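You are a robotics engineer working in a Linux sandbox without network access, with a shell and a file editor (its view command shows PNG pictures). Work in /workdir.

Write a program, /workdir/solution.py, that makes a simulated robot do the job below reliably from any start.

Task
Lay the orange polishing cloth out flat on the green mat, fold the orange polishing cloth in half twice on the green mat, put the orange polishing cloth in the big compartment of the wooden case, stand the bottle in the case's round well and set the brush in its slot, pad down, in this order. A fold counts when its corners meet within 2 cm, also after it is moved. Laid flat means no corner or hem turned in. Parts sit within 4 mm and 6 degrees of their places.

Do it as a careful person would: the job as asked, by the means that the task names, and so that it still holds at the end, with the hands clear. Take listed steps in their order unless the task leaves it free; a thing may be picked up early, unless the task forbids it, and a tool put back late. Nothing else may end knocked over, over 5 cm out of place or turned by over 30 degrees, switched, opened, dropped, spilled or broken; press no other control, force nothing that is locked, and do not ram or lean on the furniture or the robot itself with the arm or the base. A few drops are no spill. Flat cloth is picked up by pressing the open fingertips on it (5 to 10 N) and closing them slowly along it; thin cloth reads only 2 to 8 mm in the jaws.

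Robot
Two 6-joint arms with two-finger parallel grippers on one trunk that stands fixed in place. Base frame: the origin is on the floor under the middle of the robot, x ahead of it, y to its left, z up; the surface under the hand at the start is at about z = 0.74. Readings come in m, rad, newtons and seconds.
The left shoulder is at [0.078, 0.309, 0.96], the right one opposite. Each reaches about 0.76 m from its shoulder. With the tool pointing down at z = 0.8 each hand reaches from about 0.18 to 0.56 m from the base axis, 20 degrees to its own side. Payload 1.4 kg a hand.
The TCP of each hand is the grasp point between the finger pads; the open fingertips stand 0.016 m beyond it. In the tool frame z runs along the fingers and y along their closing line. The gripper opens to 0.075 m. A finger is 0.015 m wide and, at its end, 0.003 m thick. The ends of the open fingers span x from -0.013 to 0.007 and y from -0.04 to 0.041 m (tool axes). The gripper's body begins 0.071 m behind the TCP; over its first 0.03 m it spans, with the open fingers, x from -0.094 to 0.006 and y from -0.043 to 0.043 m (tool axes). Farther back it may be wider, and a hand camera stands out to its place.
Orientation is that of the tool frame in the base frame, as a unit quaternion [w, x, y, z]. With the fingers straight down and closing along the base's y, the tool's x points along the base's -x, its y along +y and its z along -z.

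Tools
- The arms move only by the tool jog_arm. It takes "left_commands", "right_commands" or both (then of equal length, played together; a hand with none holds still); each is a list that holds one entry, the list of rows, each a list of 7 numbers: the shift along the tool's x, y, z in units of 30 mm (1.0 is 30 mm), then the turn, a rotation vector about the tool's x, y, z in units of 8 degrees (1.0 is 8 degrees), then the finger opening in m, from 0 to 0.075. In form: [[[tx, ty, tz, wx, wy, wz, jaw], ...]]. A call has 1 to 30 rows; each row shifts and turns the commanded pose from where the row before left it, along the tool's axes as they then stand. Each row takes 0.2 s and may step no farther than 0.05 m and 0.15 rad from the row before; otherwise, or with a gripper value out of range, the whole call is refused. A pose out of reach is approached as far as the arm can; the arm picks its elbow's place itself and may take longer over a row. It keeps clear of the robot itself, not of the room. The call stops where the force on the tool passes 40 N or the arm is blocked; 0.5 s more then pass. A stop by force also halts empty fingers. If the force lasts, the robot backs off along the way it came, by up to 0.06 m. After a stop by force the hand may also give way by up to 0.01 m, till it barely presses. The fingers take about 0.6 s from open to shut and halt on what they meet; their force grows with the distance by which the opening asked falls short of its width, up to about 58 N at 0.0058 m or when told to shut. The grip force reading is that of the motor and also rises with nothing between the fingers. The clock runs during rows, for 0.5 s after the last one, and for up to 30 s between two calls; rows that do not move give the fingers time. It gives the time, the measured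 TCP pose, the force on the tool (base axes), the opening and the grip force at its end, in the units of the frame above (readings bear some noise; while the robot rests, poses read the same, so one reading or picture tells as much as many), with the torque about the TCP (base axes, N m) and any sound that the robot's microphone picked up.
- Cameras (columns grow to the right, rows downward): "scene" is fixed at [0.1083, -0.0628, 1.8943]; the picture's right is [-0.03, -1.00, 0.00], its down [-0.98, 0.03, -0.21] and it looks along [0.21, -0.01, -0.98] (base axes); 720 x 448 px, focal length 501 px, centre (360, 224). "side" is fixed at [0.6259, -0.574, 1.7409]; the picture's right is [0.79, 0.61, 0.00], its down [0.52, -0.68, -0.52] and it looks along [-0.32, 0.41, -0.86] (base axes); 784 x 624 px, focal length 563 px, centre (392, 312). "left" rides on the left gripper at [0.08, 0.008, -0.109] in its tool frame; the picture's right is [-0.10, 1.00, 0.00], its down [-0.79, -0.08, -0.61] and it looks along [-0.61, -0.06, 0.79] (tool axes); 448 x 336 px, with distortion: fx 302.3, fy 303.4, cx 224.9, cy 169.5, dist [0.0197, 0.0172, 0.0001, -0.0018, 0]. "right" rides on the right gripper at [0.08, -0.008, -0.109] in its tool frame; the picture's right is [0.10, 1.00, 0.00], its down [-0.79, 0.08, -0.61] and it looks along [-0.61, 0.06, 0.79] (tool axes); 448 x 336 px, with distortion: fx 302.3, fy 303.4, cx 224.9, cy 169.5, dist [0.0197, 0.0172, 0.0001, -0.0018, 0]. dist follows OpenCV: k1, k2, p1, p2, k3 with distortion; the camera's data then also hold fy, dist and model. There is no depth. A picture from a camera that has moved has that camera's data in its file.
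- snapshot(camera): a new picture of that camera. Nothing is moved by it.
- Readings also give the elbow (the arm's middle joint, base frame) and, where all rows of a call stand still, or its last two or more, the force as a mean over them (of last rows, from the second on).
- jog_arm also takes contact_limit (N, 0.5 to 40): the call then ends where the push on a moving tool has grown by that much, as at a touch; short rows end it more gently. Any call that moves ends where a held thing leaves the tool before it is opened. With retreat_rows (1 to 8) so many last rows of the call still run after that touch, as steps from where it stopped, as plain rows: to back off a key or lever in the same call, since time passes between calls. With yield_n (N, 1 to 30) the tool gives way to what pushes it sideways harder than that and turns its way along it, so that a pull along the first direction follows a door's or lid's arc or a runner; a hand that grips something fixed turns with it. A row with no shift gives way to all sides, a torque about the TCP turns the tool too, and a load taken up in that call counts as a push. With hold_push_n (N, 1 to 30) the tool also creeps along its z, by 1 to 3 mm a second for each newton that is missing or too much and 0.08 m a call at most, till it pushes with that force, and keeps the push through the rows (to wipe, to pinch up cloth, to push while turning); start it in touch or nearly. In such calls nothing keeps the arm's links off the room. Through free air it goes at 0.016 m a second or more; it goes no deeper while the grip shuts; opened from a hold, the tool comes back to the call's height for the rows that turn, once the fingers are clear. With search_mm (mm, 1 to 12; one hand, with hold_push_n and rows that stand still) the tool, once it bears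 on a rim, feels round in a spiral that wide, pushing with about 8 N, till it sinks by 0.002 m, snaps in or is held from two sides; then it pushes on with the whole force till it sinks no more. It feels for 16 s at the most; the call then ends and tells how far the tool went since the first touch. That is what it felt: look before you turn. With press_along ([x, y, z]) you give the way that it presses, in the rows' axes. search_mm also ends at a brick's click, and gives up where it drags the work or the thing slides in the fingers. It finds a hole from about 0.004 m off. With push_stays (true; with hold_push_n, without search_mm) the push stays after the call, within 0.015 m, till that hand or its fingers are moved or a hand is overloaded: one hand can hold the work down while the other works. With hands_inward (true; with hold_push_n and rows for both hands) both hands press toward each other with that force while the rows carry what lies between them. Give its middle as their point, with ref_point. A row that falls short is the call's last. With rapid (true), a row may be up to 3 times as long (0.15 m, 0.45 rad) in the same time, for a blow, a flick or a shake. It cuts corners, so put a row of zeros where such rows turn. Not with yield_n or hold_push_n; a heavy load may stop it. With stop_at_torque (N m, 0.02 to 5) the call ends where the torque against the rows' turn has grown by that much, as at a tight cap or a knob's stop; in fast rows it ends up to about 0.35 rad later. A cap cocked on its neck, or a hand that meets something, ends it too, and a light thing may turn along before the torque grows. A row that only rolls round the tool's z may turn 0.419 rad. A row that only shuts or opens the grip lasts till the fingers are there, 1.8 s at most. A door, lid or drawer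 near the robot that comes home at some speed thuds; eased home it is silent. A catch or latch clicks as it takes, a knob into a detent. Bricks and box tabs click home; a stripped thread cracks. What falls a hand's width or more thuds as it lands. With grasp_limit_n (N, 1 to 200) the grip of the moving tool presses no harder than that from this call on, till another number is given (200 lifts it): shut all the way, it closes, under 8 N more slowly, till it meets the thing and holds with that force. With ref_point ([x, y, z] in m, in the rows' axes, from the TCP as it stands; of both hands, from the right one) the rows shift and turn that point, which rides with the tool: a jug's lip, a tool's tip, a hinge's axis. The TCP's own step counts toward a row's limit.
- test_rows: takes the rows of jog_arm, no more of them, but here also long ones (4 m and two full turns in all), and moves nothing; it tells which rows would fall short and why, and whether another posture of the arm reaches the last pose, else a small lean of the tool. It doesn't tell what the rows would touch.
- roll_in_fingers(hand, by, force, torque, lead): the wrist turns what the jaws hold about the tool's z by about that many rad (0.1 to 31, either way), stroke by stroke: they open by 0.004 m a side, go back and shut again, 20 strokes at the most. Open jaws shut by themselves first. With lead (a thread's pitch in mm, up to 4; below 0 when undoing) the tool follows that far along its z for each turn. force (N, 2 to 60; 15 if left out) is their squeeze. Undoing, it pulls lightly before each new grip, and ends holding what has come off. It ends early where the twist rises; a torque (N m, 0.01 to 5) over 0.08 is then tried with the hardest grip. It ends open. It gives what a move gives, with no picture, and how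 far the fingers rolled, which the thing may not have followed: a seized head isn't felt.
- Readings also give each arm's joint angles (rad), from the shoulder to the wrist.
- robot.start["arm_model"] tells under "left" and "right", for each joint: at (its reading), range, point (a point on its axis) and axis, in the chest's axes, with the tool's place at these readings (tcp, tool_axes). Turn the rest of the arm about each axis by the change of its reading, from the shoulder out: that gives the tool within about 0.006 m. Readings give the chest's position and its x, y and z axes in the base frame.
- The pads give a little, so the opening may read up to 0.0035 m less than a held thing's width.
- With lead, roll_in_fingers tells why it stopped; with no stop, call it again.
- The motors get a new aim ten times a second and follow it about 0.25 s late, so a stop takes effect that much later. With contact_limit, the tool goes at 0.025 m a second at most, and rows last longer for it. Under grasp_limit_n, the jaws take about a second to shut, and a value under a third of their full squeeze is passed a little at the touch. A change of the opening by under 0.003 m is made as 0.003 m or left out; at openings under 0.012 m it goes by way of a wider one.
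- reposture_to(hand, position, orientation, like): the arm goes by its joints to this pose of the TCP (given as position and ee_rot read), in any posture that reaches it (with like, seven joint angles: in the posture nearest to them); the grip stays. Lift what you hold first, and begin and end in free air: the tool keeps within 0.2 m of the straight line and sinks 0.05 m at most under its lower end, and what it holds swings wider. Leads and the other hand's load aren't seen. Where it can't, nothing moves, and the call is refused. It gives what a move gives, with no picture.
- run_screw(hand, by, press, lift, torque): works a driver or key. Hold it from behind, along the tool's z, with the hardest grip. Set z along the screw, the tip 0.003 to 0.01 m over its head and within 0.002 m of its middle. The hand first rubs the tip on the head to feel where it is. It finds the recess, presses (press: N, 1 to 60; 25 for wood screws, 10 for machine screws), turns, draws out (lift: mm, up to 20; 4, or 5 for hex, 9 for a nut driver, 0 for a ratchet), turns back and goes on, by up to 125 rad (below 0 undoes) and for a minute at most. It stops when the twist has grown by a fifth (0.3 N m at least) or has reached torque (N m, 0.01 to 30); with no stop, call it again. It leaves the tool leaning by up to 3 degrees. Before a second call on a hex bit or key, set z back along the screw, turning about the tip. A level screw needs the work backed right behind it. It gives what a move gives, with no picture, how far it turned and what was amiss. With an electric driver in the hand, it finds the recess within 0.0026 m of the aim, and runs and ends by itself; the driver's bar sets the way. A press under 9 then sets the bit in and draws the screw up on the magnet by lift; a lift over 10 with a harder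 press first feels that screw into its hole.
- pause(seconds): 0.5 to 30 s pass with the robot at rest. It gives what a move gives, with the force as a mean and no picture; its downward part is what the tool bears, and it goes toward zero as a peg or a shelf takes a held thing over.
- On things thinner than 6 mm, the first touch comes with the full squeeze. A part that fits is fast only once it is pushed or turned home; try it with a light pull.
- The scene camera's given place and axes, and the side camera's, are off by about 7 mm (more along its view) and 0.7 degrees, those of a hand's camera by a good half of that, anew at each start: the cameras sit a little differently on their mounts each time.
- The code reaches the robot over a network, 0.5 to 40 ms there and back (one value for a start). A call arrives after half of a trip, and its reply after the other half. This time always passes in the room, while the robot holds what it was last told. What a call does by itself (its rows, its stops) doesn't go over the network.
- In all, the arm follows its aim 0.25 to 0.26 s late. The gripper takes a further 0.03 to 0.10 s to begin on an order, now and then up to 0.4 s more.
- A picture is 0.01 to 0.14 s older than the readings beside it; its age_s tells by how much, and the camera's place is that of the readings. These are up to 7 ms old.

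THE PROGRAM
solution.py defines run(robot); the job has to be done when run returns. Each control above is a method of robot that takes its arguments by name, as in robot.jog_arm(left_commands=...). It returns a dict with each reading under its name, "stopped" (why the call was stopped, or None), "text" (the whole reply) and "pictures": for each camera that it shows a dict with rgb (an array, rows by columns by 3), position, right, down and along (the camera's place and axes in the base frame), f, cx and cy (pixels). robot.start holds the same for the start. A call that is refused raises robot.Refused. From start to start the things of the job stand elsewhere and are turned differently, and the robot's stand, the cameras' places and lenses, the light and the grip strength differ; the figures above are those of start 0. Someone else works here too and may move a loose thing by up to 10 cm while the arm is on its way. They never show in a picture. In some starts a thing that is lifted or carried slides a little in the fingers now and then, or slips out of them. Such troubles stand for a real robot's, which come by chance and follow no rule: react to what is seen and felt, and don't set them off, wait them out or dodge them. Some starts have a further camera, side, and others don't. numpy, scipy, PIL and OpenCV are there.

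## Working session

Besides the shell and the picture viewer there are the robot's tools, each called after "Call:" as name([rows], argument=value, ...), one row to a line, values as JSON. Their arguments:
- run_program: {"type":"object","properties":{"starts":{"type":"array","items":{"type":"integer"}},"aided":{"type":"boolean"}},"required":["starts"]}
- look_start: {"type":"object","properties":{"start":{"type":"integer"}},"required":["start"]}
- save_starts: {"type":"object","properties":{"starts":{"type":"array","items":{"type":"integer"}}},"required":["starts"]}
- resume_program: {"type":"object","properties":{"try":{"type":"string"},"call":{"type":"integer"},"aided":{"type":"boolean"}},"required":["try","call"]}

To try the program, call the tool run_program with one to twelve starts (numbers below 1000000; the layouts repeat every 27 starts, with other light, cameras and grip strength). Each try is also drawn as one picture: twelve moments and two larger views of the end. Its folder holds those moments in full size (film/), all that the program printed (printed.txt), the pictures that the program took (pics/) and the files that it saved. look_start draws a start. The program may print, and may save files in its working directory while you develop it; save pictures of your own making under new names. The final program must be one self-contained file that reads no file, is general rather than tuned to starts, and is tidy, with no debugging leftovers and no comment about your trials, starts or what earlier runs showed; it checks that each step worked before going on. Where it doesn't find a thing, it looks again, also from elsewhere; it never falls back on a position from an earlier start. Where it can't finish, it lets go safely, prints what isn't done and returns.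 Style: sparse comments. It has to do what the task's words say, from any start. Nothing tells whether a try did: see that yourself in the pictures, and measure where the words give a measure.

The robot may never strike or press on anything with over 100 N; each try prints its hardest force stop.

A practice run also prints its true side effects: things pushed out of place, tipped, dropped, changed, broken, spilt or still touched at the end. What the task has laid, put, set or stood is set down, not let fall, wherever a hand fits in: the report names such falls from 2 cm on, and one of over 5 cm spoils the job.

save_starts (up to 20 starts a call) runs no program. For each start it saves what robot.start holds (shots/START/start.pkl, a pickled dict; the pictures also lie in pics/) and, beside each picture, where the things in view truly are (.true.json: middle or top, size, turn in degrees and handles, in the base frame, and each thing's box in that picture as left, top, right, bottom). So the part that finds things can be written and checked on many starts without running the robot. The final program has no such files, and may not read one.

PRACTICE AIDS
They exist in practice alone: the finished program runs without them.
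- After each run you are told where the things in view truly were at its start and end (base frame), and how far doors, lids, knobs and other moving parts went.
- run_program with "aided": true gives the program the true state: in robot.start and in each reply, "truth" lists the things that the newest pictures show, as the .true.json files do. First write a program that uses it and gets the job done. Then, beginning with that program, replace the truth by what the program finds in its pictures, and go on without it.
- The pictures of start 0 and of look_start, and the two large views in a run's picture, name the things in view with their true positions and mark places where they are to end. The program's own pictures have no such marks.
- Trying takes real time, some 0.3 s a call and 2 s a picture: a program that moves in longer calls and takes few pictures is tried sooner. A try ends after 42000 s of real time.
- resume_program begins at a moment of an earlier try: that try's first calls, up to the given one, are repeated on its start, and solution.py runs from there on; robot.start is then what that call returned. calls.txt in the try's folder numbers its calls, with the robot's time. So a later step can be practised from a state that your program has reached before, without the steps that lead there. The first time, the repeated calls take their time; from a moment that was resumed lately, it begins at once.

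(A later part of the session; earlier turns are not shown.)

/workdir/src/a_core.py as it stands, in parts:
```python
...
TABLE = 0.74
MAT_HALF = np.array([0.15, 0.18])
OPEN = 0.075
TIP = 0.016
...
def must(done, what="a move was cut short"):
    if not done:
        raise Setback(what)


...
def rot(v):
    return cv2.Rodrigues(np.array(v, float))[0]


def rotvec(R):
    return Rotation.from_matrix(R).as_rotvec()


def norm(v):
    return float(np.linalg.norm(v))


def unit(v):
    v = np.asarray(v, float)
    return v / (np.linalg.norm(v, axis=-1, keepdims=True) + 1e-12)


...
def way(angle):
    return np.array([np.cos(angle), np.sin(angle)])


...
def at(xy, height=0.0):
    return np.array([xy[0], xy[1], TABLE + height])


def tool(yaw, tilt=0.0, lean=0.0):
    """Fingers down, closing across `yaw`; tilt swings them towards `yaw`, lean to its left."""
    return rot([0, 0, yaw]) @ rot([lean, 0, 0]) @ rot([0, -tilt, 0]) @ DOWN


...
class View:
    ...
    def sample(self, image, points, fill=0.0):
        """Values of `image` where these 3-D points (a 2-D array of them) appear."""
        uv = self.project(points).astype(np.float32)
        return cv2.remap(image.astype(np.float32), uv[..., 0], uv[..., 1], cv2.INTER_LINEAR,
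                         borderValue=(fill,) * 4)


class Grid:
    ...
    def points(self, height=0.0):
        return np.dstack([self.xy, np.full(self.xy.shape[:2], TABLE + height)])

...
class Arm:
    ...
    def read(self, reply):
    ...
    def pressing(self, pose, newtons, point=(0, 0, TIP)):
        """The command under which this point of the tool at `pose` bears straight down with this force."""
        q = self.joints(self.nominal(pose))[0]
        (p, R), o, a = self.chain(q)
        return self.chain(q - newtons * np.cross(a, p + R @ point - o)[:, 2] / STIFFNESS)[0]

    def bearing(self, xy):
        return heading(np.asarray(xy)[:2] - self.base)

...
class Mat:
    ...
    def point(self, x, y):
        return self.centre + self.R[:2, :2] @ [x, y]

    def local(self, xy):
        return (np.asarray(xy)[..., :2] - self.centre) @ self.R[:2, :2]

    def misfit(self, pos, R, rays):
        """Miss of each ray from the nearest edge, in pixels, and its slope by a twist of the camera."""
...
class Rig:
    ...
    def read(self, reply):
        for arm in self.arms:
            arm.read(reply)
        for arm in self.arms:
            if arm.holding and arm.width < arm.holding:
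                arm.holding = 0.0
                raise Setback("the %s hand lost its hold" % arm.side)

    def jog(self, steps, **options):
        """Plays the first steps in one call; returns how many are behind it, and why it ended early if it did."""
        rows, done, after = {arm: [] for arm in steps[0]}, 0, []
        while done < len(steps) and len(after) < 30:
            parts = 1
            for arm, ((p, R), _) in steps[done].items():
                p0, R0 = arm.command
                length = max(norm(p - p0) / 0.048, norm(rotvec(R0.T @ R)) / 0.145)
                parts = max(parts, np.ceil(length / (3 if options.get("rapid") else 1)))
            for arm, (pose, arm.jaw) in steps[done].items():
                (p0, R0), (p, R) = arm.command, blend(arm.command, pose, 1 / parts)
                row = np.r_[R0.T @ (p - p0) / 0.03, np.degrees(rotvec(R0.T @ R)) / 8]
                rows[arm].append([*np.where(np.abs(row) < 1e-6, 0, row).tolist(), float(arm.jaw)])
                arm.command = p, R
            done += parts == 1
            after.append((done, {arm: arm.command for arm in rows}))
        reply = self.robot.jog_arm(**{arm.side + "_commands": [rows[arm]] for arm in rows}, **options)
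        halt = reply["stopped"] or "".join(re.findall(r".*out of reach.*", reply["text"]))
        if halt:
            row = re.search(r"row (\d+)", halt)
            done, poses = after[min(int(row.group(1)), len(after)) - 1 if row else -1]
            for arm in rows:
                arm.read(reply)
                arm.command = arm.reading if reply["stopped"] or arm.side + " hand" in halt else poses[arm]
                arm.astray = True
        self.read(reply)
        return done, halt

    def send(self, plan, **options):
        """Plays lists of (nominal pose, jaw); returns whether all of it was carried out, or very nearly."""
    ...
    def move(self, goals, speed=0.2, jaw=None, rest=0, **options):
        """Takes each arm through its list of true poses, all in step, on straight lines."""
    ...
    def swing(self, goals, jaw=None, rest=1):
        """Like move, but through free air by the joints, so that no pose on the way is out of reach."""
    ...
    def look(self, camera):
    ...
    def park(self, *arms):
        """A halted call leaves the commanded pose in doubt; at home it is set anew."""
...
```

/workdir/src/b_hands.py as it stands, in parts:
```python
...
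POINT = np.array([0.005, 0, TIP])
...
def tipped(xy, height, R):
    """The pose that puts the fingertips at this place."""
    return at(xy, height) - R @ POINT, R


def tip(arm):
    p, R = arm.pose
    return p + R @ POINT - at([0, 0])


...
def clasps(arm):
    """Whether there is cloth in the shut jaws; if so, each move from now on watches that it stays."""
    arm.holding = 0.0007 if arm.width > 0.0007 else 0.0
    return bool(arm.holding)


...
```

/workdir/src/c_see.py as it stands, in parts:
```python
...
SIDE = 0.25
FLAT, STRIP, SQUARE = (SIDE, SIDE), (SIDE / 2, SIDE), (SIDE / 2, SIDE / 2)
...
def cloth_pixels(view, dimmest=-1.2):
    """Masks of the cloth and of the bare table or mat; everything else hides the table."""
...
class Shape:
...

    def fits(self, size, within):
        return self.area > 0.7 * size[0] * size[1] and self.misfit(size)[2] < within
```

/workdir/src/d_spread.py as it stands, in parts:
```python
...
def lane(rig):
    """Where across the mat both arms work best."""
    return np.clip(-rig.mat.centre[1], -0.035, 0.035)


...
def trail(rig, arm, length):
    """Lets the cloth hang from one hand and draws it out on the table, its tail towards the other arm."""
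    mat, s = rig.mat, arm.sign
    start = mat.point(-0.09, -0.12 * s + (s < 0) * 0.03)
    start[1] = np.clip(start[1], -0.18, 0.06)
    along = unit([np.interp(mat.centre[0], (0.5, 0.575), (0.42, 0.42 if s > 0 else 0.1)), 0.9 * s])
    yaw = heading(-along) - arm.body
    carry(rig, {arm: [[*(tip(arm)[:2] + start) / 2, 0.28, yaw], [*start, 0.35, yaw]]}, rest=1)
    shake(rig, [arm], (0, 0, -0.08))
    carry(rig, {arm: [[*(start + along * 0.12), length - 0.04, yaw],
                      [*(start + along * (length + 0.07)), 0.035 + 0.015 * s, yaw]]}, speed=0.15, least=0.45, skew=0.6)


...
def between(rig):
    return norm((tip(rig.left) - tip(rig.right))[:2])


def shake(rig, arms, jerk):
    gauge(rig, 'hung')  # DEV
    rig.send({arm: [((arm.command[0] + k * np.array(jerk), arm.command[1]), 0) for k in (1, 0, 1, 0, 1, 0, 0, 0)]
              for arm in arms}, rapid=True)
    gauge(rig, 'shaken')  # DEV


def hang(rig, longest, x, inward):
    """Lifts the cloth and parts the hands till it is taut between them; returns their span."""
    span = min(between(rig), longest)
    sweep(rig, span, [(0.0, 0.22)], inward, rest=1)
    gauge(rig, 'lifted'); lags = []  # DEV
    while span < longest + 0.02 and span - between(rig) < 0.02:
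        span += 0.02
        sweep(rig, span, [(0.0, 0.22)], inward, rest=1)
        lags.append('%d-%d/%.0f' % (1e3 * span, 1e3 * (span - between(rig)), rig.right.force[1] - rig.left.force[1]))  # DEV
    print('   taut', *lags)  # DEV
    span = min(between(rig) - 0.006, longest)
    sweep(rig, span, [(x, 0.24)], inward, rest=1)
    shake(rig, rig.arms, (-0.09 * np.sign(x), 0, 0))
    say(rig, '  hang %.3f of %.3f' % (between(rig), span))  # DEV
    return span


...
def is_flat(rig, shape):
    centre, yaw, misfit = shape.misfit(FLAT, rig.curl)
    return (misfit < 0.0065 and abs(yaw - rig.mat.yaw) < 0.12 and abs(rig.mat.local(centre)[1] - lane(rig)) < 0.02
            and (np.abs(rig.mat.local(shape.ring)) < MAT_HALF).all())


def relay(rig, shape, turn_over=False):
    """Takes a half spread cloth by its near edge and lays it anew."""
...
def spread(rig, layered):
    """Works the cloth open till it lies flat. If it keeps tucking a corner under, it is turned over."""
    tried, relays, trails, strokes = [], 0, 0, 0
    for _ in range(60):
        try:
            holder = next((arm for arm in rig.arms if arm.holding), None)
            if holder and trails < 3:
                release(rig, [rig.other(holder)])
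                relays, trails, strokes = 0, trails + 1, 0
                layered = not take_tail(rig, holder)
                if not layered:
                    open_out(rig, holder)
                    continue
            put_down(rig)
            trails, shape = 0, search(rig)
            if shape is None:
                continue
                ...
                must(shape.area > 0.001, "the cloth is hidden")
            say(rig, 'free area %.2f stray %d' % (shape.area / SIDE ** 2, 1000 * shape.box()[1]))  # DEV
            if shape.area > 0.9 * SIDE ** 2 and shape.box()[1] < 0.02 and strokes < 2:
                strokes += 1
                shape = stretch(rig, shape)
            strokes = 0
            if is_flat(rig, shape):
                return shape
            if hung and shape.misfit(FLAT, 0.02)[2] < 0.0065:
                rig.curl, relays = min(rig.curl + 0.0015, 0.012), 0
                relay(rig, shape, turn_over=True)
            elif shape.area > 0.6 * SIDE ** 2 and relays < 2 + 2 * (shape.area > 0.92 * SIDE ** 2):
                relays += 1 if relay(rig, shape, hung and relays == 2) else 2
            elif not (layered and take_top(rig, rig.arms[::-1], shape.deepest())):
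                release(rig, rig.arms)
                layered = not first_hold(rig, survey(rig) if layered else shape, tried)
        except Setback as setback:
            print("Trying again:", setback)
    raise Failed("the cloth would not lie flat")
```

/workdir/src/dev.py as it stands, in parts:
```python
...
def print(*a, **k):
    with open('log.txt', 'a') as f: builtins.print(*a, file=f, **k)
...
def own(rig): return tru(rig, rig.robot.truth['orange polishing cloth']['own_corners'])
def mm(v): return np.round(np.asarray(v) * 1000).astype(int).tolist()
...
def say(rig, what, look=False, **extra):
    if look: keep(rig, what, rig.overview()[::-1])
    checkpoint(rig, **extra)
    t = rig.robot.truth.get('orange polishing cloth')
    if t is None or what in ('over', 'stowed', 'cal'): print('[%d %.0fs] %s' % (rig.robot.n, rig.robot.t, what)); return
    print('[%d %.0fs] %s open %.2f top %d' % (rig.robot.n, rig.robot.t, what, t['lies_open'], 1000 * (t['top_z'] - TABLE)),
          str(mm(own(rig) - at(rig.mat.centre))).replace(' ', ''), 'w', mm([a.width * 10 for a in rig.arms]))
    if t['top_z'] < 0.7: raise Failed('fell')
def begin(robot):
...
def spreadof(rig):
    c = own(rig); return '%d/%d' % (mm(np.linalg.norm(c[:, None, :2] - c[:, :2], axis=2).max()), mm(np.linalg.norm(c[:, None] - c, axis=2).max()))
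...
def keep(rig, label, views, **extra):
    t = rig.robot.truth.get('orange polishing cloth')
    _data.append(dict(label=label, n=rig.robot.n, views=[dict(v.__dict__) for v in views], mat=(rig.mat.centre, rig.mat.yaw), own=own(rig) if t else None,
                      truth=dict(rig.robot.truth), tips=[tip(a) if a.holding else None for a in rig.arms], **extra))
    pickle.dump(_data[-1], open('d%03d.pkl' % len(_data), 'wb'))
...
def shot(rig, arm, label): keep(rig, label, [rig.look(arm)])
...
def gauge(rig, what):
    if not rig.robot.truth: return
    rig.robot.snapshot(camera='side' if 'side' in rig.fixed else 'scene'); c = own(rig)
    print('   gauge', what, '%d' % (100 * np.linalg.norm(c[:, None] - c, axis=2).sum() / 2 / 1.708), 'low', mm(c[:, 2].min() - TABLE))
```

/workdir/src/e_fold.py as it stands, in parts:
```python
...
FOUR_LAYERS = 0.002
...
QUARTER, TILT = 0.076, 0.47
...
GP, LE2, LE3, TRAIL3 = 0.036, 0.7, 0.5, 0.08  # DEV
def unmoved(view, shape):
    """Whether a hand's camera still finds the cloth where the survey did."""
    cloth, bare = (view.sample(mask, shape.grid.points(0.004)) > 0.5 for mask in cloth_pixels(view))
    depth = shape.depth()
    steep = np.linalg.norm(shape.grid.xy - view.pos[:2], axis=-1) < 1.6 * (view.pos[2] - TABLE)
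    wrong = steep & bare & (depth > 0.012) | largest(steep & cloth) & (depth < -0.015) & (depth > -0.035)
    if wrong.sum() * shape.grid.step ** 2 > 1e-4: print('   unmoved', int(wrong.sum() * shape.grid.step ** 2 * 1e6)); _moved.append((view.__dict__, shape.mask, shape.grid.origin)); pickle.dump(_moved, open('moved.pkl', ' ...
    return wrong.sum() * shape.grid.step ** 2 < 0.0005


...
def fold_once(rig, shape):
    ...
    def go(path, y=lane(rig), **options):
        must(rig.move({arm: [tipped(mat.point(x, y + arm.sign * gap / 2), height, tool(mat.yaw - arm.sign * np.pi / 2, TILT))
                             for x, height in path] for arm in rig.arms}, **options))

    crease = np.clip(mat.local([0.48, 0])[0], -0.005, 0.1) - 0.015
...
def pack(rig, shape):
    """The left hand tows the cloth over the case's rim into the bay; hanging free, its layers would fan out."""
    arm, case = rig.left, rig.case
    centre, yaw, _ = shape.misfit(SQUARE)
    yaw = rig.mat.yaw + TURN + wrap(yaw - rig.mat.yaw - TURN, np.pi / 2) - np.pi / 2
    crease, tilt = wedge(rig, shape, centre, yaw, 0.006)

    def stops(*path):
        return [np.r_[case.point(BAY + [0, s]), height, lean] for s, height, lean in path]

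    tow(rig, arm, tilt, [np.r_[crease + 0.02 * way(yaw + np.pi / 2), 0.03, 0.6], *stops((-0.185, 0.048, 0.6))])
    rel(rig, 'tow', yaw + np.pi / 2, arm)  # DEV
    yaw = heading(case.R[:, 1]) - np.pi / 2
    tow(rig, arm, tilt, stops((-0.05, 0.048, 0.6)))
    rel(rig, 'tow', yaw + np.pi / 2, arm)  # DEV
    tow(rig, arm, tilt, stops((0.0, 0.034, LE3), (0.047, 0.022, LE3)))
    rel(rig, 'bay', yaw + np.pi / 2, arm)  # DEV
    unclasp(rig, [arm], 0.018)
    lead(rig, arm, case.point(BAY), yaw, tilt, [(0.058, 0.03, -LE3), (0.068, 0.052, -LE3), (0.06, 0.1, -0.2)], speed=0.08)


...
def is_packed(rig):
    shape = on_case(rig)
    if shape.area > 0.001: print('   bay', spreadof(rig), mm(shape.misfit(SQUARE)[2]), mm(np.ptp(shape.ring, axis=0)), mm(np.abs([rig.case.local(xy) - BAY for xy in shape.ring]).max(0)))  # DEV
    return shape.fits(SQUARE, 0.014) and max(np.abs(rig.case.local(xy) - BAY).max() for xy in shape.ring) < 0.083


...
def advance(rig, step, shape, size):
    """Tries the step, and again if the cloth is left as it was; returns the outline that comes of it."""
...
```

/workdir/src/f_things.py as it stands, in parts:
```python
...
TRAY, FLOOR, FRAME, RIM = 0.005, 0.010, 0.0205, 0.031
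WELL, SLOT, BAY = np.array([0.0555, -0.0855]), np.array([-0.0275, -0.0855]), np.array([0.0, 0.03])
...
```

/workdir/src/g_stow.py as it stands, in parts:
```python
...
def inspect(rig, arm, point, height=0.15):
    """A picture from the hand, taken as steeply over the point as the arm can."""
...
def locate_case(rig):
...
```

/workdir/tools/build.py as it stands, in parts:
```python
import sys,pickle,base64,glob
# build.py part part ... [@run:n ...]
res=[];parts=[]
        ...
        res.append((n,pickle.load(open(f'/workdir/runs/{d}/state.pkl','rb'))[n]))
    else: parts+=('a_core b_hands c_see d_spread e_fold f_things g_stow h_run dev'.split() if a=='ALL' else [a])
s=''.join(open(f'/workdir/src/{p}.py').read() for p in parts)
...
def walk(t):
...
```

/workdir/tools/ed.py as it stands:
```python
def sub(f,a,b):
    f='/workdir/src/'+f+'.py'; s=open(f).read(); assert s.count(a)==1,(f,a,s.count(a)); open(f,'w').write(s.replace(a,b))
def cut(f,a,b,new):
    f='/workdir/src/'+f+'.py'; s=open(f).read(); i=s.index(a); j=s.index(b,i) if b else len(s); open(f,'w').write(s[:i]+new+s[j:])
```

View /workdir/view/t.png

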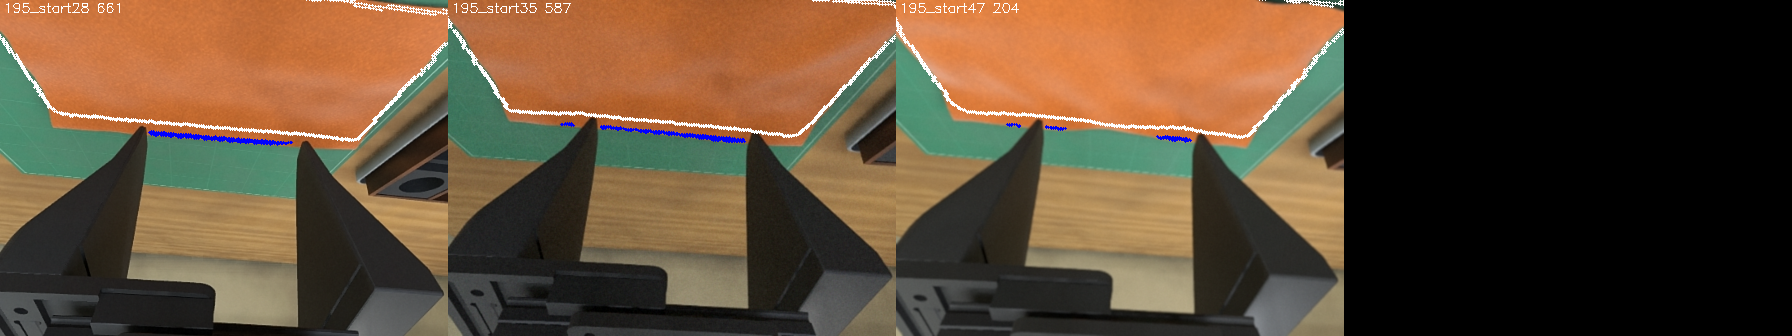

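```bash
cd /workdir && cp -r src src_bak_195 && cat > /tmp/e.py <<'E'
exec(open('tools/ed.py').read())
sub('a_core','''                length = max(norm(p - p0) / 0.048, norm(rotvec(R0.T @ R)) / 0.145)
                parts = max(parts, np.ceil(length / (3 if options.get("rapid") else 1)))
''','''                parts = max(parts, np.ceil(norm(p - p0) / 0.048), np.ceil(norm(rotvec(R0.T @ R)) / 0.145))
''')
sub('d_spread','    shake(rig, [arm], (0, 0, -0.08))\n','')
cut('d_spread','def shake(','def hang(','')
sub('d_spread',"    gauge(rig, 'lifted'); lags = []  # DEV\n",'')
cut('d_spread',"        lags.append(","    span = min(between(rig) - 0.006",'')
sub('d_spread',"    shake(rig, rig.arms, (-0.09 * np.sign(x), 0, 0))\n",'')
sub('d_spread','''    return (misfit < 0.0065 and abs(yaw - rig.mat.yaw) < 0.12 and abs(rig.mat.local(centre)[1] - lane(rig)) < 0.02
            and (np.abs(rig.mat.local(shape.ring)) < MAT_HALF).all())''','''    return (misfit < 0.0065 and abs(yaw - rig.mat.yaw) < 0.12 and abs(rig.mat.local(centre)[1] - lane(rig)) < 0.02
            and (np.abs(rig.mat.local(shape.ring)) < MAT_HALF).all() and shape.chamfer(FLAT) < 0.007 + rig.curl)''')
sub('d_spread','''            if hung and shape.misfit(FLAT, 0.02)[2] < 0.0065:
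                rig.curl, relays = min(rig.curl + 0.0015, 0.012), 0
                relay(rig, shape, turn_over=True)
            elif shape.area > 0.6 * SIDE ** 2 and relays < 2 + 2 * (shape.area > 0.92 * SIDE ** 2):
                relays += 1 if relay(rig, shape, hung and relays == 2) else 2
''','''            if not turned and shape.misfit(FLAT, 0.02)[2] < 0.009:
                rig.curl, relays = min(rig.curl + 0.003, 0.012), 0
                turned = relay(rig, shape, turn_over=True)
            elif shape.area > 0.6 * SIDE ** 2 and relays < 2 + 2 * (shape.area > 0.92 * SIDE ** 2):
                turned = relays == 2
                relays += 1 if relay(rig, shape, turned) else 2
''')
sub('d_spread','tried, relays, trails, strokes = [], 0, 0, 0','tried, relays, trails, strokes, turned = [], 0, 0, 0, False')
sub('d_spread','relays, trails, strokes = 0, trails + 1, 0','relays, trails, strokes, turned = 0, trails + 1, 0, False')
sub('c_see','''    def fits(self, size, within):''','''    def chamfer(self, size):
        """How far the bluntest corner falls short of where its hems would meet."""
        centre, yaw, _ = self.misfit(size)
        gaps = []
        for key in product((-1, 1), repeat=2):
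            over = (self.ring - centre) @ rot([0, 0, yaw])[:2, :2] * key - np.array(size) / 2
            hems = [np.median(over[(over[:, k] > -0.04) & (np.abs(over[:, 1 - k] + 0.035) < 0.012), k]) for k in (0, 1)]
            gaps.append((sum(hems) - over.sum(1).max()) / np.sqrt(2))
        return max(gaps)

    def fits(self, size, within):''')
sub('e_fold','''    cloth, bare = (view.sample(mask, shape.grid.points(0.004)) > 0.5 for mask in cloth_pixels(view))
''','''    cloth, bare = (view.sample(mask, shape.grid.points(height)) > 0.5
                   for mask, height in zip(cloth_pixels(view), (0.01, 0.002)))
''')
sub('e_fold','''        must(rig.move({arm: [tipped(mat.point(x, y + arm.sign * gap / 2), height, tool(mat.yaw - arm.sign * np.pi / 2, TILT))
                             for x, height in path] for arm in rig.arms}, **options))
''','''        poses = {arm: [tipped(mat.point(x, y + arm.sign * gap / 2), height, tool(mat.yaw - arm.sign * np.pi / 2, TILT))
                       for x, height in path] for arm in rig.arms}
        must(rig.move(poses, **options) or not rig.left.holding)
''')
sub('e_fold','(0.0, 0.034, LE3), (0.047, 0.022, LE3)','(0.0, 0.034, LE3), (0.054, 0.024, LE3)')
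sub('e_fold','[(0.058, 0.03, -LE3), (0.068, 0.052, -LE3)','[(0.062, 0.033, -LE3), (0.072, 0.055, -LE3)')
E
python3 /tmp/e.py; cat > src/exp88.py <<'E'
PUSH, SEEDS, HH = 10, ((0.045, 0.044), (-0.05, 0.044)), 0.007
def feel(arm, centre, yaw):
    p, R = arm.pose; t = [p + R @ [0.005, s * (arm.width / 2 + 0.0015), TIP] for s in (1, -1)]
    return 'z%.1f/%.1f y%+.0f' % (1e3 * (t[0][2] - TABLE), 1e3 * (t[1][2] - TABLE), 1e3 * (tip(arm)[:2] - centre) @ way(yaw + np.pi / 2))
def gather(rig, arm, centre, yaw, R):
    c0 = own(rig)[rig.order]; line = []
    def play(steps): must(rig.send({arm: [(arm.pressing(tipped(centre + s * way(yaw), h, R), f), jaw) for s, h, f, jaw in steps]}))
    def note():
        shot(rig, arm, 'g'); d = (own(rig)[rig.order] - c0) @ rot([0, 0, yaw])
        line.append(feel(arm, centre, yaw) + (' %s%s' % (mm(d[:, 1]), mm(d[:, 0]))).replace(', ', ',') + ' |')
    play([(SEEDS[0][0], 0.035, 0, OPEN)])
    for s, g in SEEDS:
        play([(s, *z) for z in [(0.014, 0, OPEN), (0.014, 0, OPEN), (0.006, 0, OPEN), *[(0, f, OPEN) for f in np.linspace(0, PUSH, 5)]]])
        line.append(feel(arm, centre, yaw))
        play([(s, 0, PUSH, jaw) for jaw in np.linspace(OPEN, g, 7)[1:]]); note()
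        play([(s, 0, PUSH / 2, g), *[(s, h, 0, g) for h in (0.002, 0.008, 0.012)], (s, 0.012, 0, OPEN)])
    play([(0, HH, 0, jaw) for jaw in (OPEN, OPEN, *np.linspace(0.06, 0, 9), 0)]); note()
    print('  gather', *line)
    return clasps(arm)
def closeup(rig, arm, xy, floor, label):
    views = [inspect(rig, arm, at(xy, floor), 0.13)]
    for tilt in (0.4,):
        R = tool(arm.bearing(xy) + 0.5 * (arm is rig.left), tilt); sight, p = R @ unit([-0.62, 0, 1]), at(xy, floor) - R @ arm.lens
        rig.swing({arm: (p + sight * (TABLE + 0.11 - (p + R @ POINT)[2]) / sight[2], R)}); views.append(rig.look(arm))
    keep(rig, label, views); rig.park(arm)
def main(robot):
    global LIMIT, FOUR_LAYERS
    LIMIT = 290; FOUR_LAYERS = 0.0012
    rig = begin(robot); locate_case(rig)
    shape = spread(rig, False); LIMIT = 420
    say(rig, 'flat')
    shape = advance(rig, fold_once, shape, FLAT)
    must(shape.fits(STRIP, 0.02))
    shape = advance(rig, fold_twice, shape, STRIP)
    must(shape.fits(SQUARE, 0.025))
    rig.right.jaw = OPEN; closeup(rig, rig.right, shape.centre, 0, 'sq')
    locate_case(rig)
    advance(rig, pack, shape, SQUARE)
    say(rig, 'PACKED %s %s' % (is_packed(rig), spreadof(rig)))
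    closeup(rig, rig.left, rig.case.point(BAY), FLOOR, 'pk')
E
python3 tools/build.py ALL exp88
```

```text
TWICE gather
```

Call:
run_program(starts=[2,10,12,14,27,28,30,34,35,38,40,42], aided=true)

```text
start 2: the program ran to its end; ended at 291 s after 178 calls; force stops 0; side effects: care cloth is still touched; picture: runs/196_start2/film.png
truly, at the start (base frame, m): orange polishing cloth middle [0.508, -0.236, 0.757], its own corners [[0.471, -0.146, 0.741], [0.516, -0.216, 0.741], [0.597, -0.288, 0.741], [0.5, -0.174, 0.776]], 23% lying open; green mat top [0.525, -0.005, 0.74], turned -90.0 degrees; big compartment of the wooden case top [0.485, 0.348, 0.75], turned -90.0 degrees; cleaner bottle middle [0.54, 0.547, 0.789], turned 124.0 degrees; record brush middle [0.449, 0.482, 0.76], turned -81.0 degrees; cleaning job tray middle [0.485, 0.36, 0.747], turned -90.0 degrees; wooden case middle [0.485, 0.318, 0.758], turned -90.0 degrees
truly, at the end (base frame, m): orange polishing cloth middle [0.514, 0.006, 0.911], its own corners [[0.494, -0.065, 0.928], [0.487, -0.068, 0.83], [0.545, 0.08, 0.833], [0.542, 0.085, 0.894]], 14% lying open; green mat top [0.525, -0.005, 0.74], turned -90.0 degrees; big compartment of the wooden case top [0.485, 0.348, 0.75], turned -90.0 degrees; cleaner bottle middle [0.54, 0.547, 0.789], turned 124.0 degrees; record brush middle [0.449, 0.482, 0.76], turned -81.0 degrees; wooden case middle [0.485, 0.318, 0.758], turned -90.0 degrees; cleaning job tray middle [0.485, 0.36, 0.747], turned -90.0 degrees
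truly, parts that move: channel one fader slides from 0 (shut) to 70 (open) mm: 0 at the start, 0 to 0 on the way, 0 at the end; channel two fader slides from 0 (shut) to 70 (open) mm: 8 at the start, 8 to 8 on the way, 8 at the end; channel three fader slides from 0 (shut) to 70 (open) mm: 4 at the start, 4 to 4 on the way, 4 at the end; channel four fader slides from 0 (shut) to 70 (open) mm: 0 at the start, 0 to 0 on the way, 0 at the end; channel five fader slides from 0 (shut) to 70 (open) mm: 8 at the start, 8 to 8 on the way, 8 at the end; channel six fader slides from 0 (shut) to 70 (open) mm: 4 at the start, 4 to 4 on the way, 4 at the end

start 10: the program ran to its end; ended at 292 s after 175 calls; force stops 0; side effects: care cloth is still touched; picture: runs/196_start10/film.png
truly, at the start (base frame, m): orange polishing cloth middle [0.471, -0.449, 0.757], its own corners [[0.434, -0.355, 0.741], [0.466, -0.429, 0.741], [0.555, -0.503, 0.741], [0.5, -0.4, 0.745]], 27% lying open; green mat top [0.475, -0.105, 0.74], turned -90.0 degrees; big compartment of the wooden case top [0.435, 0.248, 0.75], turned -90.0 degrees; cleaner bottle middle [0.495, 0.382, 0.794], turned -75.0 degrees; record brush middle [0.399, 0.382, 0.76], turned -81.0 degrees; cleaning job tray middle [0.435, 0.26, 0.747], turned -90.0 degrees; wooden case middle [0.435, 0.218, 0.758], turned -90.0 degrees
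truly, at the end (base frame, m): orange polishing cloth middle [0.469, -0.08, 0.764], its own corners [[0.547, -0.223, 0.757], [0.58, 0.009, 0.754], [0.372, 0.036, 0.811], [0.388, -0.178, 0.809]], 68% lying open; green mat top [0.475, -0.105, 0.74], turned -90.0 degrees; big compartment of the wooden case top [0.435, 0.248, 0.75], turned -90.0 degrees; cleaner bottle middle [0.495, 0.382, 0.794], turned -75.0 degrees; record brush middle [0.399, 0.382, 0.76], turned -81.0 degrees; wooden case middle [0.435, 0.218, 0.758], turned -90.0 degrees; cleaning job tray middle [0.435, 0.26, 0.747], turned -90.0 degrees
truly, parts that move: channel one fader slides from 0 (shut) to 70 (open) mm: 0 at the start, 0 to 0 on the way, 0 at the end; channel two fader slides from 0 (shut) to 70 (open) mm: 8 at the start, 8 to 8 on the way, 8 at the end; channel three fader slides from 0 (shut) to 70 (open) mm: 4 at the start, 4 to 4 on the way, 4 at the end

start 12: the program ran to its end; ended at 364 s after 227 calls; force stops 0; side effects: none; picture: runs/196_start12/film.png
truly, at the start (base frame, m): orange polishing cloth middle [0.416, -0.271, 0.757], its own corners [[0.419, -0.165, 0.741], [0.415, -0.247, 0.741], [0.467, -0.361, 0.741], [0.456, -0.253, 0.741]], 25% lying open; green mat top [0.475, -0.005, 0.74], turned -90.0 degrees; big compartment of the wooden case top [0.435, 0.348, 0.75], turned -90.0 degrees; cleaner bottle middle [0.472, 0.583, 0.789], turned -25.0 degrees; record brush middle [0.399, 0.482, 0.76], turned -81.0 degrees; cleaning job tray middle [0.435, 0.36, 0.747], turned -90.0 degrees; wooden case middle [0.435, 0.318, 0.758], turned -90.0 degrees
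truly, at the end (base frame, m): orange polishing cloth middle [0.409, -0.058, 0.752], its own corners [[0.408, 0.003, 0.741], [0.436, -0.125, 0.743], [0.462, -0.132, 0.748], [0.328, -0.131, 0.741]], 33% lying open; green mat top [0.475, -0.005, 0.74], turned -90.0 degrees; big compartment of the wooden case top [0.435, 0.348, 0.75], turned -90.0 degrees; cleaner bottle middle [0.472, 0.583, 0.789], turned -25.0 degrees; record brush middle [0.399, 0.482, 0.76], turned -81.0 degrees; cleaning job tray middle [0.435, 0.36, 0.747], turned -90.0 degrees; wooden case middle [0.435, 0.318, 0.758], turned -90.0 degrees; channel one fader middle [0.435, -0.647, 0.789], slid to 0.0 (shut 0.0, open 0.07); channel two fader middle [0.431, -0.678, 0.789], slid to 0.008 (shut 0.0, open 0.07); channel three fader middle [0.416, -0.705, 0.789], slid to 0.004 (shut 0.0, open 0.07); channel four fader middle [0.401, -0.731, 0.789], slid to 0.0 (shut 0.0, open 0.07); channel five fader middle [0.397, -0.762, 0.789], slid to 0.008 (shut 0.0, open 0.07); channel six fader middle [0.382, -0.788, 0.789], slid to 0.004 (shut 0.0, open 0.07)
truly, parts that move: channel one fader slides from 0 (shut) to 70 (open) mm: 0 at the start, 0 to 0 on the way, 0 at the end; channel two fader slides from 0 (shut) to 70 (open) mm: 8 at the start, 8 to 8 on the way, 8 at the end; channel three fader slides from 0 (shut) to 70 (open) mm: 4 at the start, 4 to 4 on the way, 4 at the end; channel four fader slides from 0 (shut) to 70 (open) mm: 0 at the start, 0 to 0 on the way, 0 at the end; channel five fader slides from 0 (shut) to 70 (open) mm: 8 at the start, 8 to 8 on the way, 8 at the end; channel six fader slides from 0 (shut) to 70 (open) mm: 4 at the start, 4 to 4 on the way, 4 at the end; effect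 fader slides from 0 (shut) to 70 (open) mm: 0 at the start, 0 to 0 on the way, 0 at the end

start 14: the program ran to its end; ended at 294 s after 193 calls; force stops 0; side effects: care cloth is still touched; picture: runs/196_start14/film.png
truly, at the start (base frame, m): orange polishing cloth middle [0.465, -0.309, 0.757], its own corners [[0.476, -0.193, 0.741], [0.47, -0.289, 0.741], [0.515, -0.383, 0.744], [0.474, -0.254, 0.773]], 24% lying open; green mat top [0.525, -0.055, 0.74], turned -90.0 degrees; big compartment of the wooden case top [0.485, 0.298, 0.75], turned -90.0 degrees; cleaner bottle middle [0.523, 0.543, 0.789], turned -73.0 degrees; record brush middle [0.449, 0.432, 0.76], turned -81.0 degrees; cleaning job tray middle [0.485, 0.31, 0.747], turned -90.0 degrees; wooden case middle [0.485, 0.268, 0.758], turned -90.0 degrees
truly, at the end (base frame, m): orange polishing cloth middle [0.507, -0.151, 0.753], its own corners [[0.465, -0.079, 0.743], [0.416, -0.072, 0.748], [0.541, -0.168, 0.741], [0.537, -0.244, 0.75]], 36% lying open; green mat top [0.525, -0.055, 0.74], turned -90.0 degrees; big compartment of the wooden case top [0.485, 0.298, 0.75], turned -90.0 degrees; cleaner bottle middle [0.523, 0.543, 0.789], turned -73.0 degrees; record brush middle [0.449, 0.432, 0.76], turned -81.0 degrees; cleaning job tray middle [0.485, 0.31, 0.747], turned -90.0 degrees; wooden case middle [0.485, 0.268, 0.758], turned -90.0 degrees; channel one fader middle [0.484, -0.698, 0.789], slid to 0.0 (shut 0.0, open 0.07)
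truly, parts that move: channel one fader slides from 0 (shut) to 70 (open) mm: 0 at the start, 0 to 0 on the way, 0 at the end; channel two fader slides from 0 (shut) to 70 (open) mm: 8 at the start, 8 to 8 on the way, 8 at the end; channel three fader slides from 0 (shut) to 70 (open) mm: 4 at the start, 4 to 4 on the way, 4 at the end; channel four fader slides from 0 (shut) to 70 (open) mm: 0 at the start, 0 to 0 on the way, 0 at the end; channel five fader slides from 0 (shut) to 70 (open) mm: 8 at the start, 8 to 8 on the way, 8 at the end; channel six fader slides from 0 (shut) to 70 (open) mm: 4 at the start, 4 to 4 on the way, 4 at the end; effect fader slides from 0 (shut) to 70 (open) mm: 0 at the start, 0 to 0 on the way, 0 at the end

start 27: the program ran to its end; ended at 365 s after 230 calls; force stops 0; side effects: none; picture: runs/196_start27/film.png
truly, at the start (base frame, m): orange polishing cloth middle [0.447, -0.444, 0.756], its own corners [[0.411, -0.342, 0.741], [0.452, -0.416, 0.741], [0.53, -0.51, 0.741], [0.487, -0.414, 0.741]], 26% lying open; green mat top [0.475, -0.155, 0.74], turned -90.0 degrees; big compartment of the wooden case top [0.435, 0.198, 0.75], turned -90.0 degrees; cleaner bottle middle [0.5, 0.435, 0.789], turned -43.0 degrees; record brush middle [0.399, 0.332, 0.76], turned -81.0 degrees; cleaning job tray middle [0.435, 0.21, 0.747], turned -90.0 degrees; wooden case middle [0.435, 0.168, 0.758], turned -90.0 degrees
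truly, at the end (base frame, m): orange polishing cloth middle [0.41, -0.09, 0.748], its own corners [[0.467, -0.16, 0.748], [0.44, -0.153, 0.741], [0.379, -0.139, 0.741], [0.376, -0.201, 0.744]], 40% lying open; green mat top [0.475, -0.155, 0.74], turned -90.0 degrees; big compartment of the wooden case top [0.435, 0.198, 0.75], turned -90.0 degrees; cleaner bottle middle [0.5, 0.435, 0.789], turned -43.0 degrees; record brush middle [0.399, 0.332, 0.76], turned -81.0 degrees; cleaning job tray middle [0.435, 0.21, 0.747], turned -90.0 degrees; wooden case middle [0.435, 0.168, 0.758], turned -90.0 degrees; channel one fader middle [0.434, -0.797, 0.789], slid to 0.0 (shut 0.0, open 0.07)
truly, parts that move: channel one fader slides from 0 (shut) to 70 (open) mm: 0 at the start, 0 to 0 on the way, 0 at the end; channel two fader slides from 0 (shut) to 70 (open) mm: 8 at the start, 8 to 8 on the way, 8 at the end; channel three fader slides from 0 (shut) to 70 (open) mm: 4 at the start, 4 to 4 on the way, 4 at the end; channel four fader slides from 0 (shut) to 70 (open) mm: 0 at the start, 0 to 0 on the way, 0 at the end

start 28: the program ran to its end; ended at 307 s after 213 calls; force stops 0; side effects: none; picture: runs/196_start28/film.png
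truly, at the start (base frame, m): orange polishing cloth middle [0.497, -0.466, 0.757], its own corners [[0.425, -0.378, 0.741], [0.483, -0.442, 0.741], [0.597, -0.46, 0.741], [0.466, -0.53, 0.741]], 27% lying open; green mat top [0.525, -0.155, 0.74], turned -90.0 degrees; big compartment of the wooden case top [0.485, 0.198, 0.75], turned -90.0 degrees; cleaner bottle middle [0.554, 0.421, 0.789], turned 162.0 degrees; record brush middle [0.449, 0.332, 0.76], turned -81.0 degrees; cleaning job tray middle [0.485, 0.21, 0.747], turned -90.0 degrees; wooden case middle [0.485, 0.168, 0.758], turned -90.0 degrees
truly, at the end (base frame, m): orange polishing cloth middle [0.485, 0.19, 0.754], its own corners [[0.561, 0.144, 0.751], [0.533, 0.125, 0.753], [0.538, 0.121, 0.752], [0.547, 0.139, 0.751]], 29% lying open; green mat top [0.525, -0.155, 0.74], turned -90.0 degrees; big compartment of the wooden case top [0.485, 0.198, 0.75], turned -90.0 degrees; cleaner bottle middle [0.554, 0.421, 0.789], turned 162.0 degrees; record brush middle [0.449, 0.332, 0.76], turned -81.0 degrees; cleaning job tray middle [0.485, 0.21, 0.747], turned -90.0 degrees; wooden case middle [0.485, 0.168, 0.758], turned -90.0 degrees
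truly, parts that move: channel one fader slides from 0 (shut) to 70 (open) mm: 0 at the start, 0 to 0 on the way, 0 at the end; channel two fader slides from 0 (shut) to 70 (open) mm: 8 at the start, 8 to 8 on the way, 8 at the end; channel three fader slides from 0 (shut) to 70 (open) mm: 4 at the start, 4 to 4 on the way, 4 at the end; channel four fader slides from 0 (shut) to 70 (open) mm: 0 at the start, 0 to 0 on the way, 0 at the end; channel five fader slides from 0 (shut) to 70 (open) mm: 8 at the start, 8 to 8 on the way, 8 at the end

start 30: the program ran to its end; ended at 291 s after 192 calls; force stops 0; side effects: care cloth is still touched; picture: runs/196_start30/film.png
truly, at the start (base frame, m): orange polishing cloth middle [0.541, -0.464, 0.759], its own corners [[0.508, -0.372, 0.741], [0.549, -0.44, 0.741], [0.622, -0.532, 0.741], [0.56, -0.426, 0.76]], 24% lying open; green mat top [0.525, -0.155, 0.74], turned -90.0 degrees; big compartment of the wooden case top [0.485, 0.198, 0.75], turned -90.0 degrees; cleaner bottle middle [0.576, 0.42, 0.789], turned 148.0 degrees; record brush middle [0.449, 0.332, 0.76], turned -81.0 degrees; cleaning job tray middle [0.485, 0.21, 0.747], turned -90.0 degrees; wooden case middle [0.485, 0.168, 0.758], turned -90.0 degrees
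truly, at the end (base frame, m): orange polishing cloth middle [0.575, -0.151, 0.755], its own corners [[0.561, -0.018, 0.771], [0.558, -0.214, 0.753], [0.535, -0.271, 0.755], [0.564, -0.069, 0.741]], 28% lying open; green mat top [0.525, -0.155, 0.74], turned -90.0 degrees; big compartment of the wooden case top [0.485, 0.198, 0.75], turned -90.0 degrees; cleaner bottle middle [0.576, 0.42, 0.789], turned 148.0 degrees; record brush middle [0.449, 0.332, 0.76], turned -81.0 degrees; wooden case middle [0.485, 0.168, 0.758], turned -90.0 degrees; cleaning job tray middle [0.485, 0.21, 0.747], turned -90.0 degrees
truly, parts that move: channel one fader slides from 0 (shut) to 70 (open) mm: 0 at the start, 0 to 0 on the way, 0 at the end; channel two fader slides from 0 (shut) to 70 (open) mm: 8 at the start, 8 to 8 on the way, 8 at the end; channel three fader slides from 0 (shut) to 70 (open) mm: 4 at the start, 4 to 4 on the way, 4 at the end; channel four fader slides from 0 (shut) to 70 (open) mm: 0 at the start, 0 to 0 on the way, 0 at the end; channel five fader slides from 0 (shut) to 70 (open) mm: 8 at the start, 8 to 8 on the way, 8 at the end; channel six fader slides from 0 (shut) to 70 (open) mm: 4 at the start, 4 to 4 on the way, 4 at the end; effect fader slides from 0 (shut) to 70 (open) mm: 0 at the start, 0 to 0 on the way, 0 at the end

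start 34: the program ran to its end; ended at 292 s after 178 calls; force stops 0; side effects: care cloth is still touched; picture: runs/196_start34/film.png
truly, at the start (base frame, m): orange polishing cloth middle [0.47, -0.497, 0.753], its own corners [[0.458, -0.385, 0.741], [0.485, -0.473, 0.741], [0.568, -0.554, 0.741], [0.371, -0.53, 0.741]], 36% lying open; green mat top [0.525, -0.155, 0.74], turned -90.0 degrees; big compartment of the wooden case top [0.485, 0.198, 0.75], turned -90.0 degrees; cleaner bottle middle [0.528, 0.438, 0.789], turned 37.0 degrees; record brush middle [0.449, 0.332, 0.76], turned -81.0 degrees; cleaning job tray middle [0.485, 0.21, 0.747], turned -90.0 degrees; wooden case middle [0.485, 0.168, 0.758], turned -90.0 degrees
truly, at the end (base frame, m): orange polishing cloth middle [0.525, -0.092, 0.903], its own corners [[0.529, -0.118, 0.764], [0.465, 0.001, 0.888], [0.547, -0.053, 0.851], [0.506, -0.227, 0.97]], 22% lying open; green mat top [0.525, -0.155, 0.74], turned -90.0 degrees; big compartment of the wooden case top [0.485, 0.198, 0.75], turned -90.0 degrees; cleaner bottle middle [0.528, 0.438, 0.789], turned 37.0 degrees; record brush middle [0.449, 0.332, 0.76], turned -81.0 degrees; wooden case middle [0.485, 0.168, 0.758], turned -90.0 degrees; cleaning job tray middle [0.485, 0.21, 0.747], turned -90.0 degrees
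truly, parts that move: channel one fader slides from 0 (shut) to 70 (open) mm: 0 at the start, 0 to 0 on the way, 0 at the end; channel two fader slides from 0 (shut) to 70 (open) mm: 8 at the start, 8 to 8 on the way, 8 at the end; channel three fader slides from 0 (shut) to 70 (open) mm: 4 at the start, 4 to 4 on the way, 4 at the end; channel four fader slides from 0 (shut) to 70 (open) mm: 0 at the start, 0 to 0 on the way, 0 at the end; channel five fader slides from 0 (shut) to 70 (open) mm: 8 at the start, 8 to 8 on the way, 8 at the end; channel six fader slides from 0 (shut) to 70 (open) mm: 4 at the start, 4 to 4 on the way, 4 at the end; effect fader slides from 0 (shut) to 70 (open) mm: 0 at the start, 0 to 0 on the way, 0 at the end; rack amplifier power switch turns from -13 (shut) to 13 (open) degrees: -13 at the start, -13 to -13 on the way, -13 at the end

start 35: the program ran to its end; ended at 290 s after 194 calls; force stops 0; side effects: none; picture: runs/196_start35/film.png
truly, at the start (base frame, m): orange polishing cloth middle [0.462, -0.385, 0.754], its own corners [[0.44, -0.281, 0.741], [0.469, -0.356, 0.741], [0.56, -0.476, 0.741], [0.374, -0.395, 0.741]], 35% lying open; green mat top [0.425, -0.055, 0.74], turned -90.0 degrees; big compartment of the wooden case top [0.385, 0.298, 0.75], turned -90.0 degrees; cleaner bottle middle [0.453, 0.543, 0.789], turned -13.0 degrees; record brush middle [0.349, 0.432, 0.76], turned -81.0 degrees; cleaning job tray middle [0.385, 0.31, 0.747], turned -90.0 degrees; wooden case middle [0.385, 0.268, 0.758], turned -90.0 degrees
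truly, at the end (base frame, m): orange polishing cloth middle [0.299, -0.002, 0.73], its own corners [[0.238, -0.131, 0.685], [0.43, -0.108, 0.741], [0.365, 0.058, 0.741], [0.248, 0.067, 0.657]], 64% lying open; green mat top [0.425, -0.055, 0.74], turned -90.0 degrees; big compartment of the wooden case top [0.385, 0.298, 0.75], turned -90.0 degrees; cleaner bottle middle [0.453, 0.543, 0.789], turned -13.0 degrees; record brush middle [0.349, 0.432, 0.76], turned -81.0 degrees; wooden case middle [0.385, 0.268, 0.758], turned -90.0 degrees; cleaning job tray middle [0.385, 0.31, 0.747], turned -90.0 degrees
truly, parts that move: channel one fader slides from 0 (shut) to 70 (open) mm: 0 at the start, 0 to 0 on the way, 0 at the end; channel two fader slides from 0 (shut) to 70 (open) mm: 8 at the start, 8 to 8 on the way, 8 at the end; channel three fader slides from 0 (shut) to 70 (open) mm: 4 at the start, 4 to 4 on the way, 4 at the end; channel four fader slides from 0 (shut) to 70 (open) mm: 0 at the start, 0 to 0 on the way, 0 at the end; channel five fader slides from 0 (shut) to 70 (open) mm: 8 at the start, 8 to 8 on the way, 8 at the end; channel six fader slides from 0 (shut) to 70 (open) mm: 4 at the start, 4 to 4 on the way, 4 at the end; mixer effect knob turns from -135 (shut) to 135 (open) degrees: 10 at the start, 10 to 10 on the way, 10 at the end; effect fader slides from 0 (shut) to 70 (open) mm: 0 at the start, 0 to 0 on the way, 0 at the end

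start 38: the program ran to its end; ended at 291 s after 172 calls; force stops 0; side effects: care cloth is still touched; picture: runs/196_start38/film.png
truly, at the start (base frame, m): orange polishing cloth middle [0.415, -0.523, 0.706], its own corners [[0.407, -0.431, 0.752], [0.432, -0.469, 0.741], [0.438, -0.526, 0.598], [0.376, -0.551, 0.62]], 15% lying open; green mat top [0.475, -0.105, 0.74], turned -90.0 degrees; big compartment of the wooden case top [0.435, 0.248, 0.75], turned -90.0 degrees; cleaner bottle middle [0.444, 0.488, 0.789], turned -121.0 degrees; record brush middle [0.399, 0.382, 0.76], turned -81.0 degrees; cleaning job tray middle [0.435, 0.26, 0.747], turned -90.0 degrees; wooden case middle [0.435, 0.218, 0.758], turned -90.0 degrees
truly, at the end (base frame, m): orange polishing cloth middle [0.551, -0.067, 0.75], its own corners [[0.577, -0.222, 0.752], [0.491, -0.094, 0.772], [0.569, 0.098, 0.778], [0.531, -0.049, 0.741]], 31% lying open; green mat top [0.475, -0.105, 0.74], turned -90.0 degrees; big compartment of the wooden case top [0.435, 0.248, 0.75], turned -90.0 degrees; cleaner bottle middle [0.444, 0.488, 0.789], turned -121.0 degrees; record brush middle [0.399, 0.382, 0.76], turned -81.0 degrees; wooden case middle [0.435, 0.218, 0.758], turned -90.0 degrees; cleaning job tray middle [0.435, 0.26, 0.747], turned -90.0 degrees
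truly, parts that move: channel one fader slides from 0 (shut) to 70 (open) mm: 0 at the start, 0 to 0 on the way, 0 at the end; channel two fader slides from 0 (shut) to 70 (open) mm: 8 at the start, 8 to 8 on the way, 8 at the end; channel three fader slides from 0 (shut) to 70 (open) mm: 4 at the start, 4 to 4 on the way, 4 at the end; channel four fader slides from 0 (shut) to 70 (open) mm: 0 at the start, 0 to 0 on the way, 0 at the end; channel five fader slides from 0 (shut) to 70 (open) mm: 8 at the start, 8 to 8 on the way, 8 at the end; channel six fader slides from 0 (shut) to 70 (open) mm: 4 at the start, 4 to 4 on the way, 4 at the end

start 40: the program ran to its end; ended at 291 s after 186 calls; force stops 0; side effects: none; picture: runs/196_start40/film.png
truly, at the start (base frame, m): orange polishing cloth middle [0.448, -0.372, 0.758], its own corners [[0.405, -0.262, 0.741], [0.452, -0.32, 0.741], [0.543, -0.42, 0.741], [0.399, -0.419, 0.741]], 26% lying open; green mat top [0.475, -0.105, 0.74], turned -90.0 degrees; big compartment of the wooden case top [0.435, 0.248, 0.75], turned -90.0 degrees; cleaner bottle middle [0.532, 0.465, 0.789], turned -112.0 degrees; record brush middle [0.399, 0.382, 0.76], turned -81.0 degrees; cleaning job tray middle [0.435, 0.26, 0.747], turned -90.0 degrees; wooden case middle [0.435, 0.218, 0.758], turned -90.0 degrees
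truly, at the end (base frame, m): orange polishing cloth middle [0.464, -0.066, 0.741], its own corners [[0.594, 0.062, 0.742], [0.337, 0.059, 0.742], [0.338, -0.194, 0.741], [0.592, -0.19, 0.744]], 100% lying open; green mat top [0.475, -0.105, 0.74], turned -90.0 degrees; big compartment of the wooden case top [0.435, 0.248, 0.75], turned -90.0 degrees; cleaner bottle middle [0.532, 0.465, 0.789], turned -112.0 degrees; record brush middle [0.399, 0.382, 0.76], turned -81.0 degrees; wooden case middle [0.435, 0.218, 0.758], turned -90.0 degrees; cleaning job tray middle [0.435, 0.26, 0.747], turned -90.0 degrees
truly, parts that move: channel one fader slides from 0 (shut) to 70 (open) mm: 0 at the start, 0 to 0 on the way, 0 at the end; channel two fader slides from 0 (shut) to 70 (open) mm: 8 at the start, 8 to 8 on the way, 8 at the end; channel three fader slides from 0 (shut) to 70 (open) mm: 4 at the start, 4 to 4 on the way, 4 at the end; channel four fader slides from 0 (shut) to 70 (open) mm: 0 at the start, 0 to 0 on the way, 0 at the end

start 42: the program ran to its end; ended at 291 s after 189 calls; force stops 0; side effects: none; picture: runs/196_start42/film.png
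truly, at the start (base frame, m): orange polishing cloth middle [0.437, -0.38, 0.757], its own corners [[0.376, -0.292, 0.741], [0.431, -0.354, 0.741], [0.557, -0.431, 0.741], [0.37, -0.407, 0.741]], 30% lying open; green mat top [0.475, -0.055, 0.74], turned -90.0 degrees; big compartment of the wooden case top [0.435, 0.298, 0.75], turned -90.0 degrees; cleaner bottle middle [0.525, 0.545, 0.789], turned 158.0 degrees; record brush middle [0.399, 0.432, 0.76], turned -81.0 degrees; cleaning job tray middle [0.435, 0.31, 0.747], turned -90.0 degrees; wooden case middle [0.435, 0.268, 0.758], turned -90.0 degrees
truly, at the end (base frame, m): orange polishing cloth middle [0.349, -0.012, 0.733], its own corners [[0.254, -0.129, 0.685], [0.422, -0.115, 0.754], [0.463, 0.118, 0.741], [0.281, 0.087, 0.67]], 64% lying open; green mat top [0.475, -0.055, 0.74], turned -90.0 degrees; big compartment of the wooden case top [0.435, 0.298, 0.75], turned -90.0 degrees; cleaner bottle middle [0.525, 0.545, 0.789], turned 158.0 degrees; record brush middle [0.399, 0.432, 0.76], turned -81.0 degrees; wooden case middle [0.435, 0.268, 0.758], turned -90.0 degrees; cleaning job tray middle [0.435, 0.31, 0.747], turned -90.0 degrees
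truly, parts that move: channel one fader slides from 0 (shut) to 70 (open) mm: 0 at the start, 0 to 0 on the way, 0 at the end; channel two fader slides from 0 (shut) to 70 (open) mm: 8 at the start, 8 to 8 on the way, 8 at the end; channel three fader slides from 0 (shut) to 70 (open) mm: 4 at the start, 4 to 4 on the way, 4 at the end; channel four fader slides from 0 (shut) to 70 (open) mm: 0 at the start, 0 to 0 on the way, 0 at the end; rack amplifier power switch turns from -13 (shut) to 13 (open) degrees: -13 at the start, -13 to -13 on the way, -13 at the end
```

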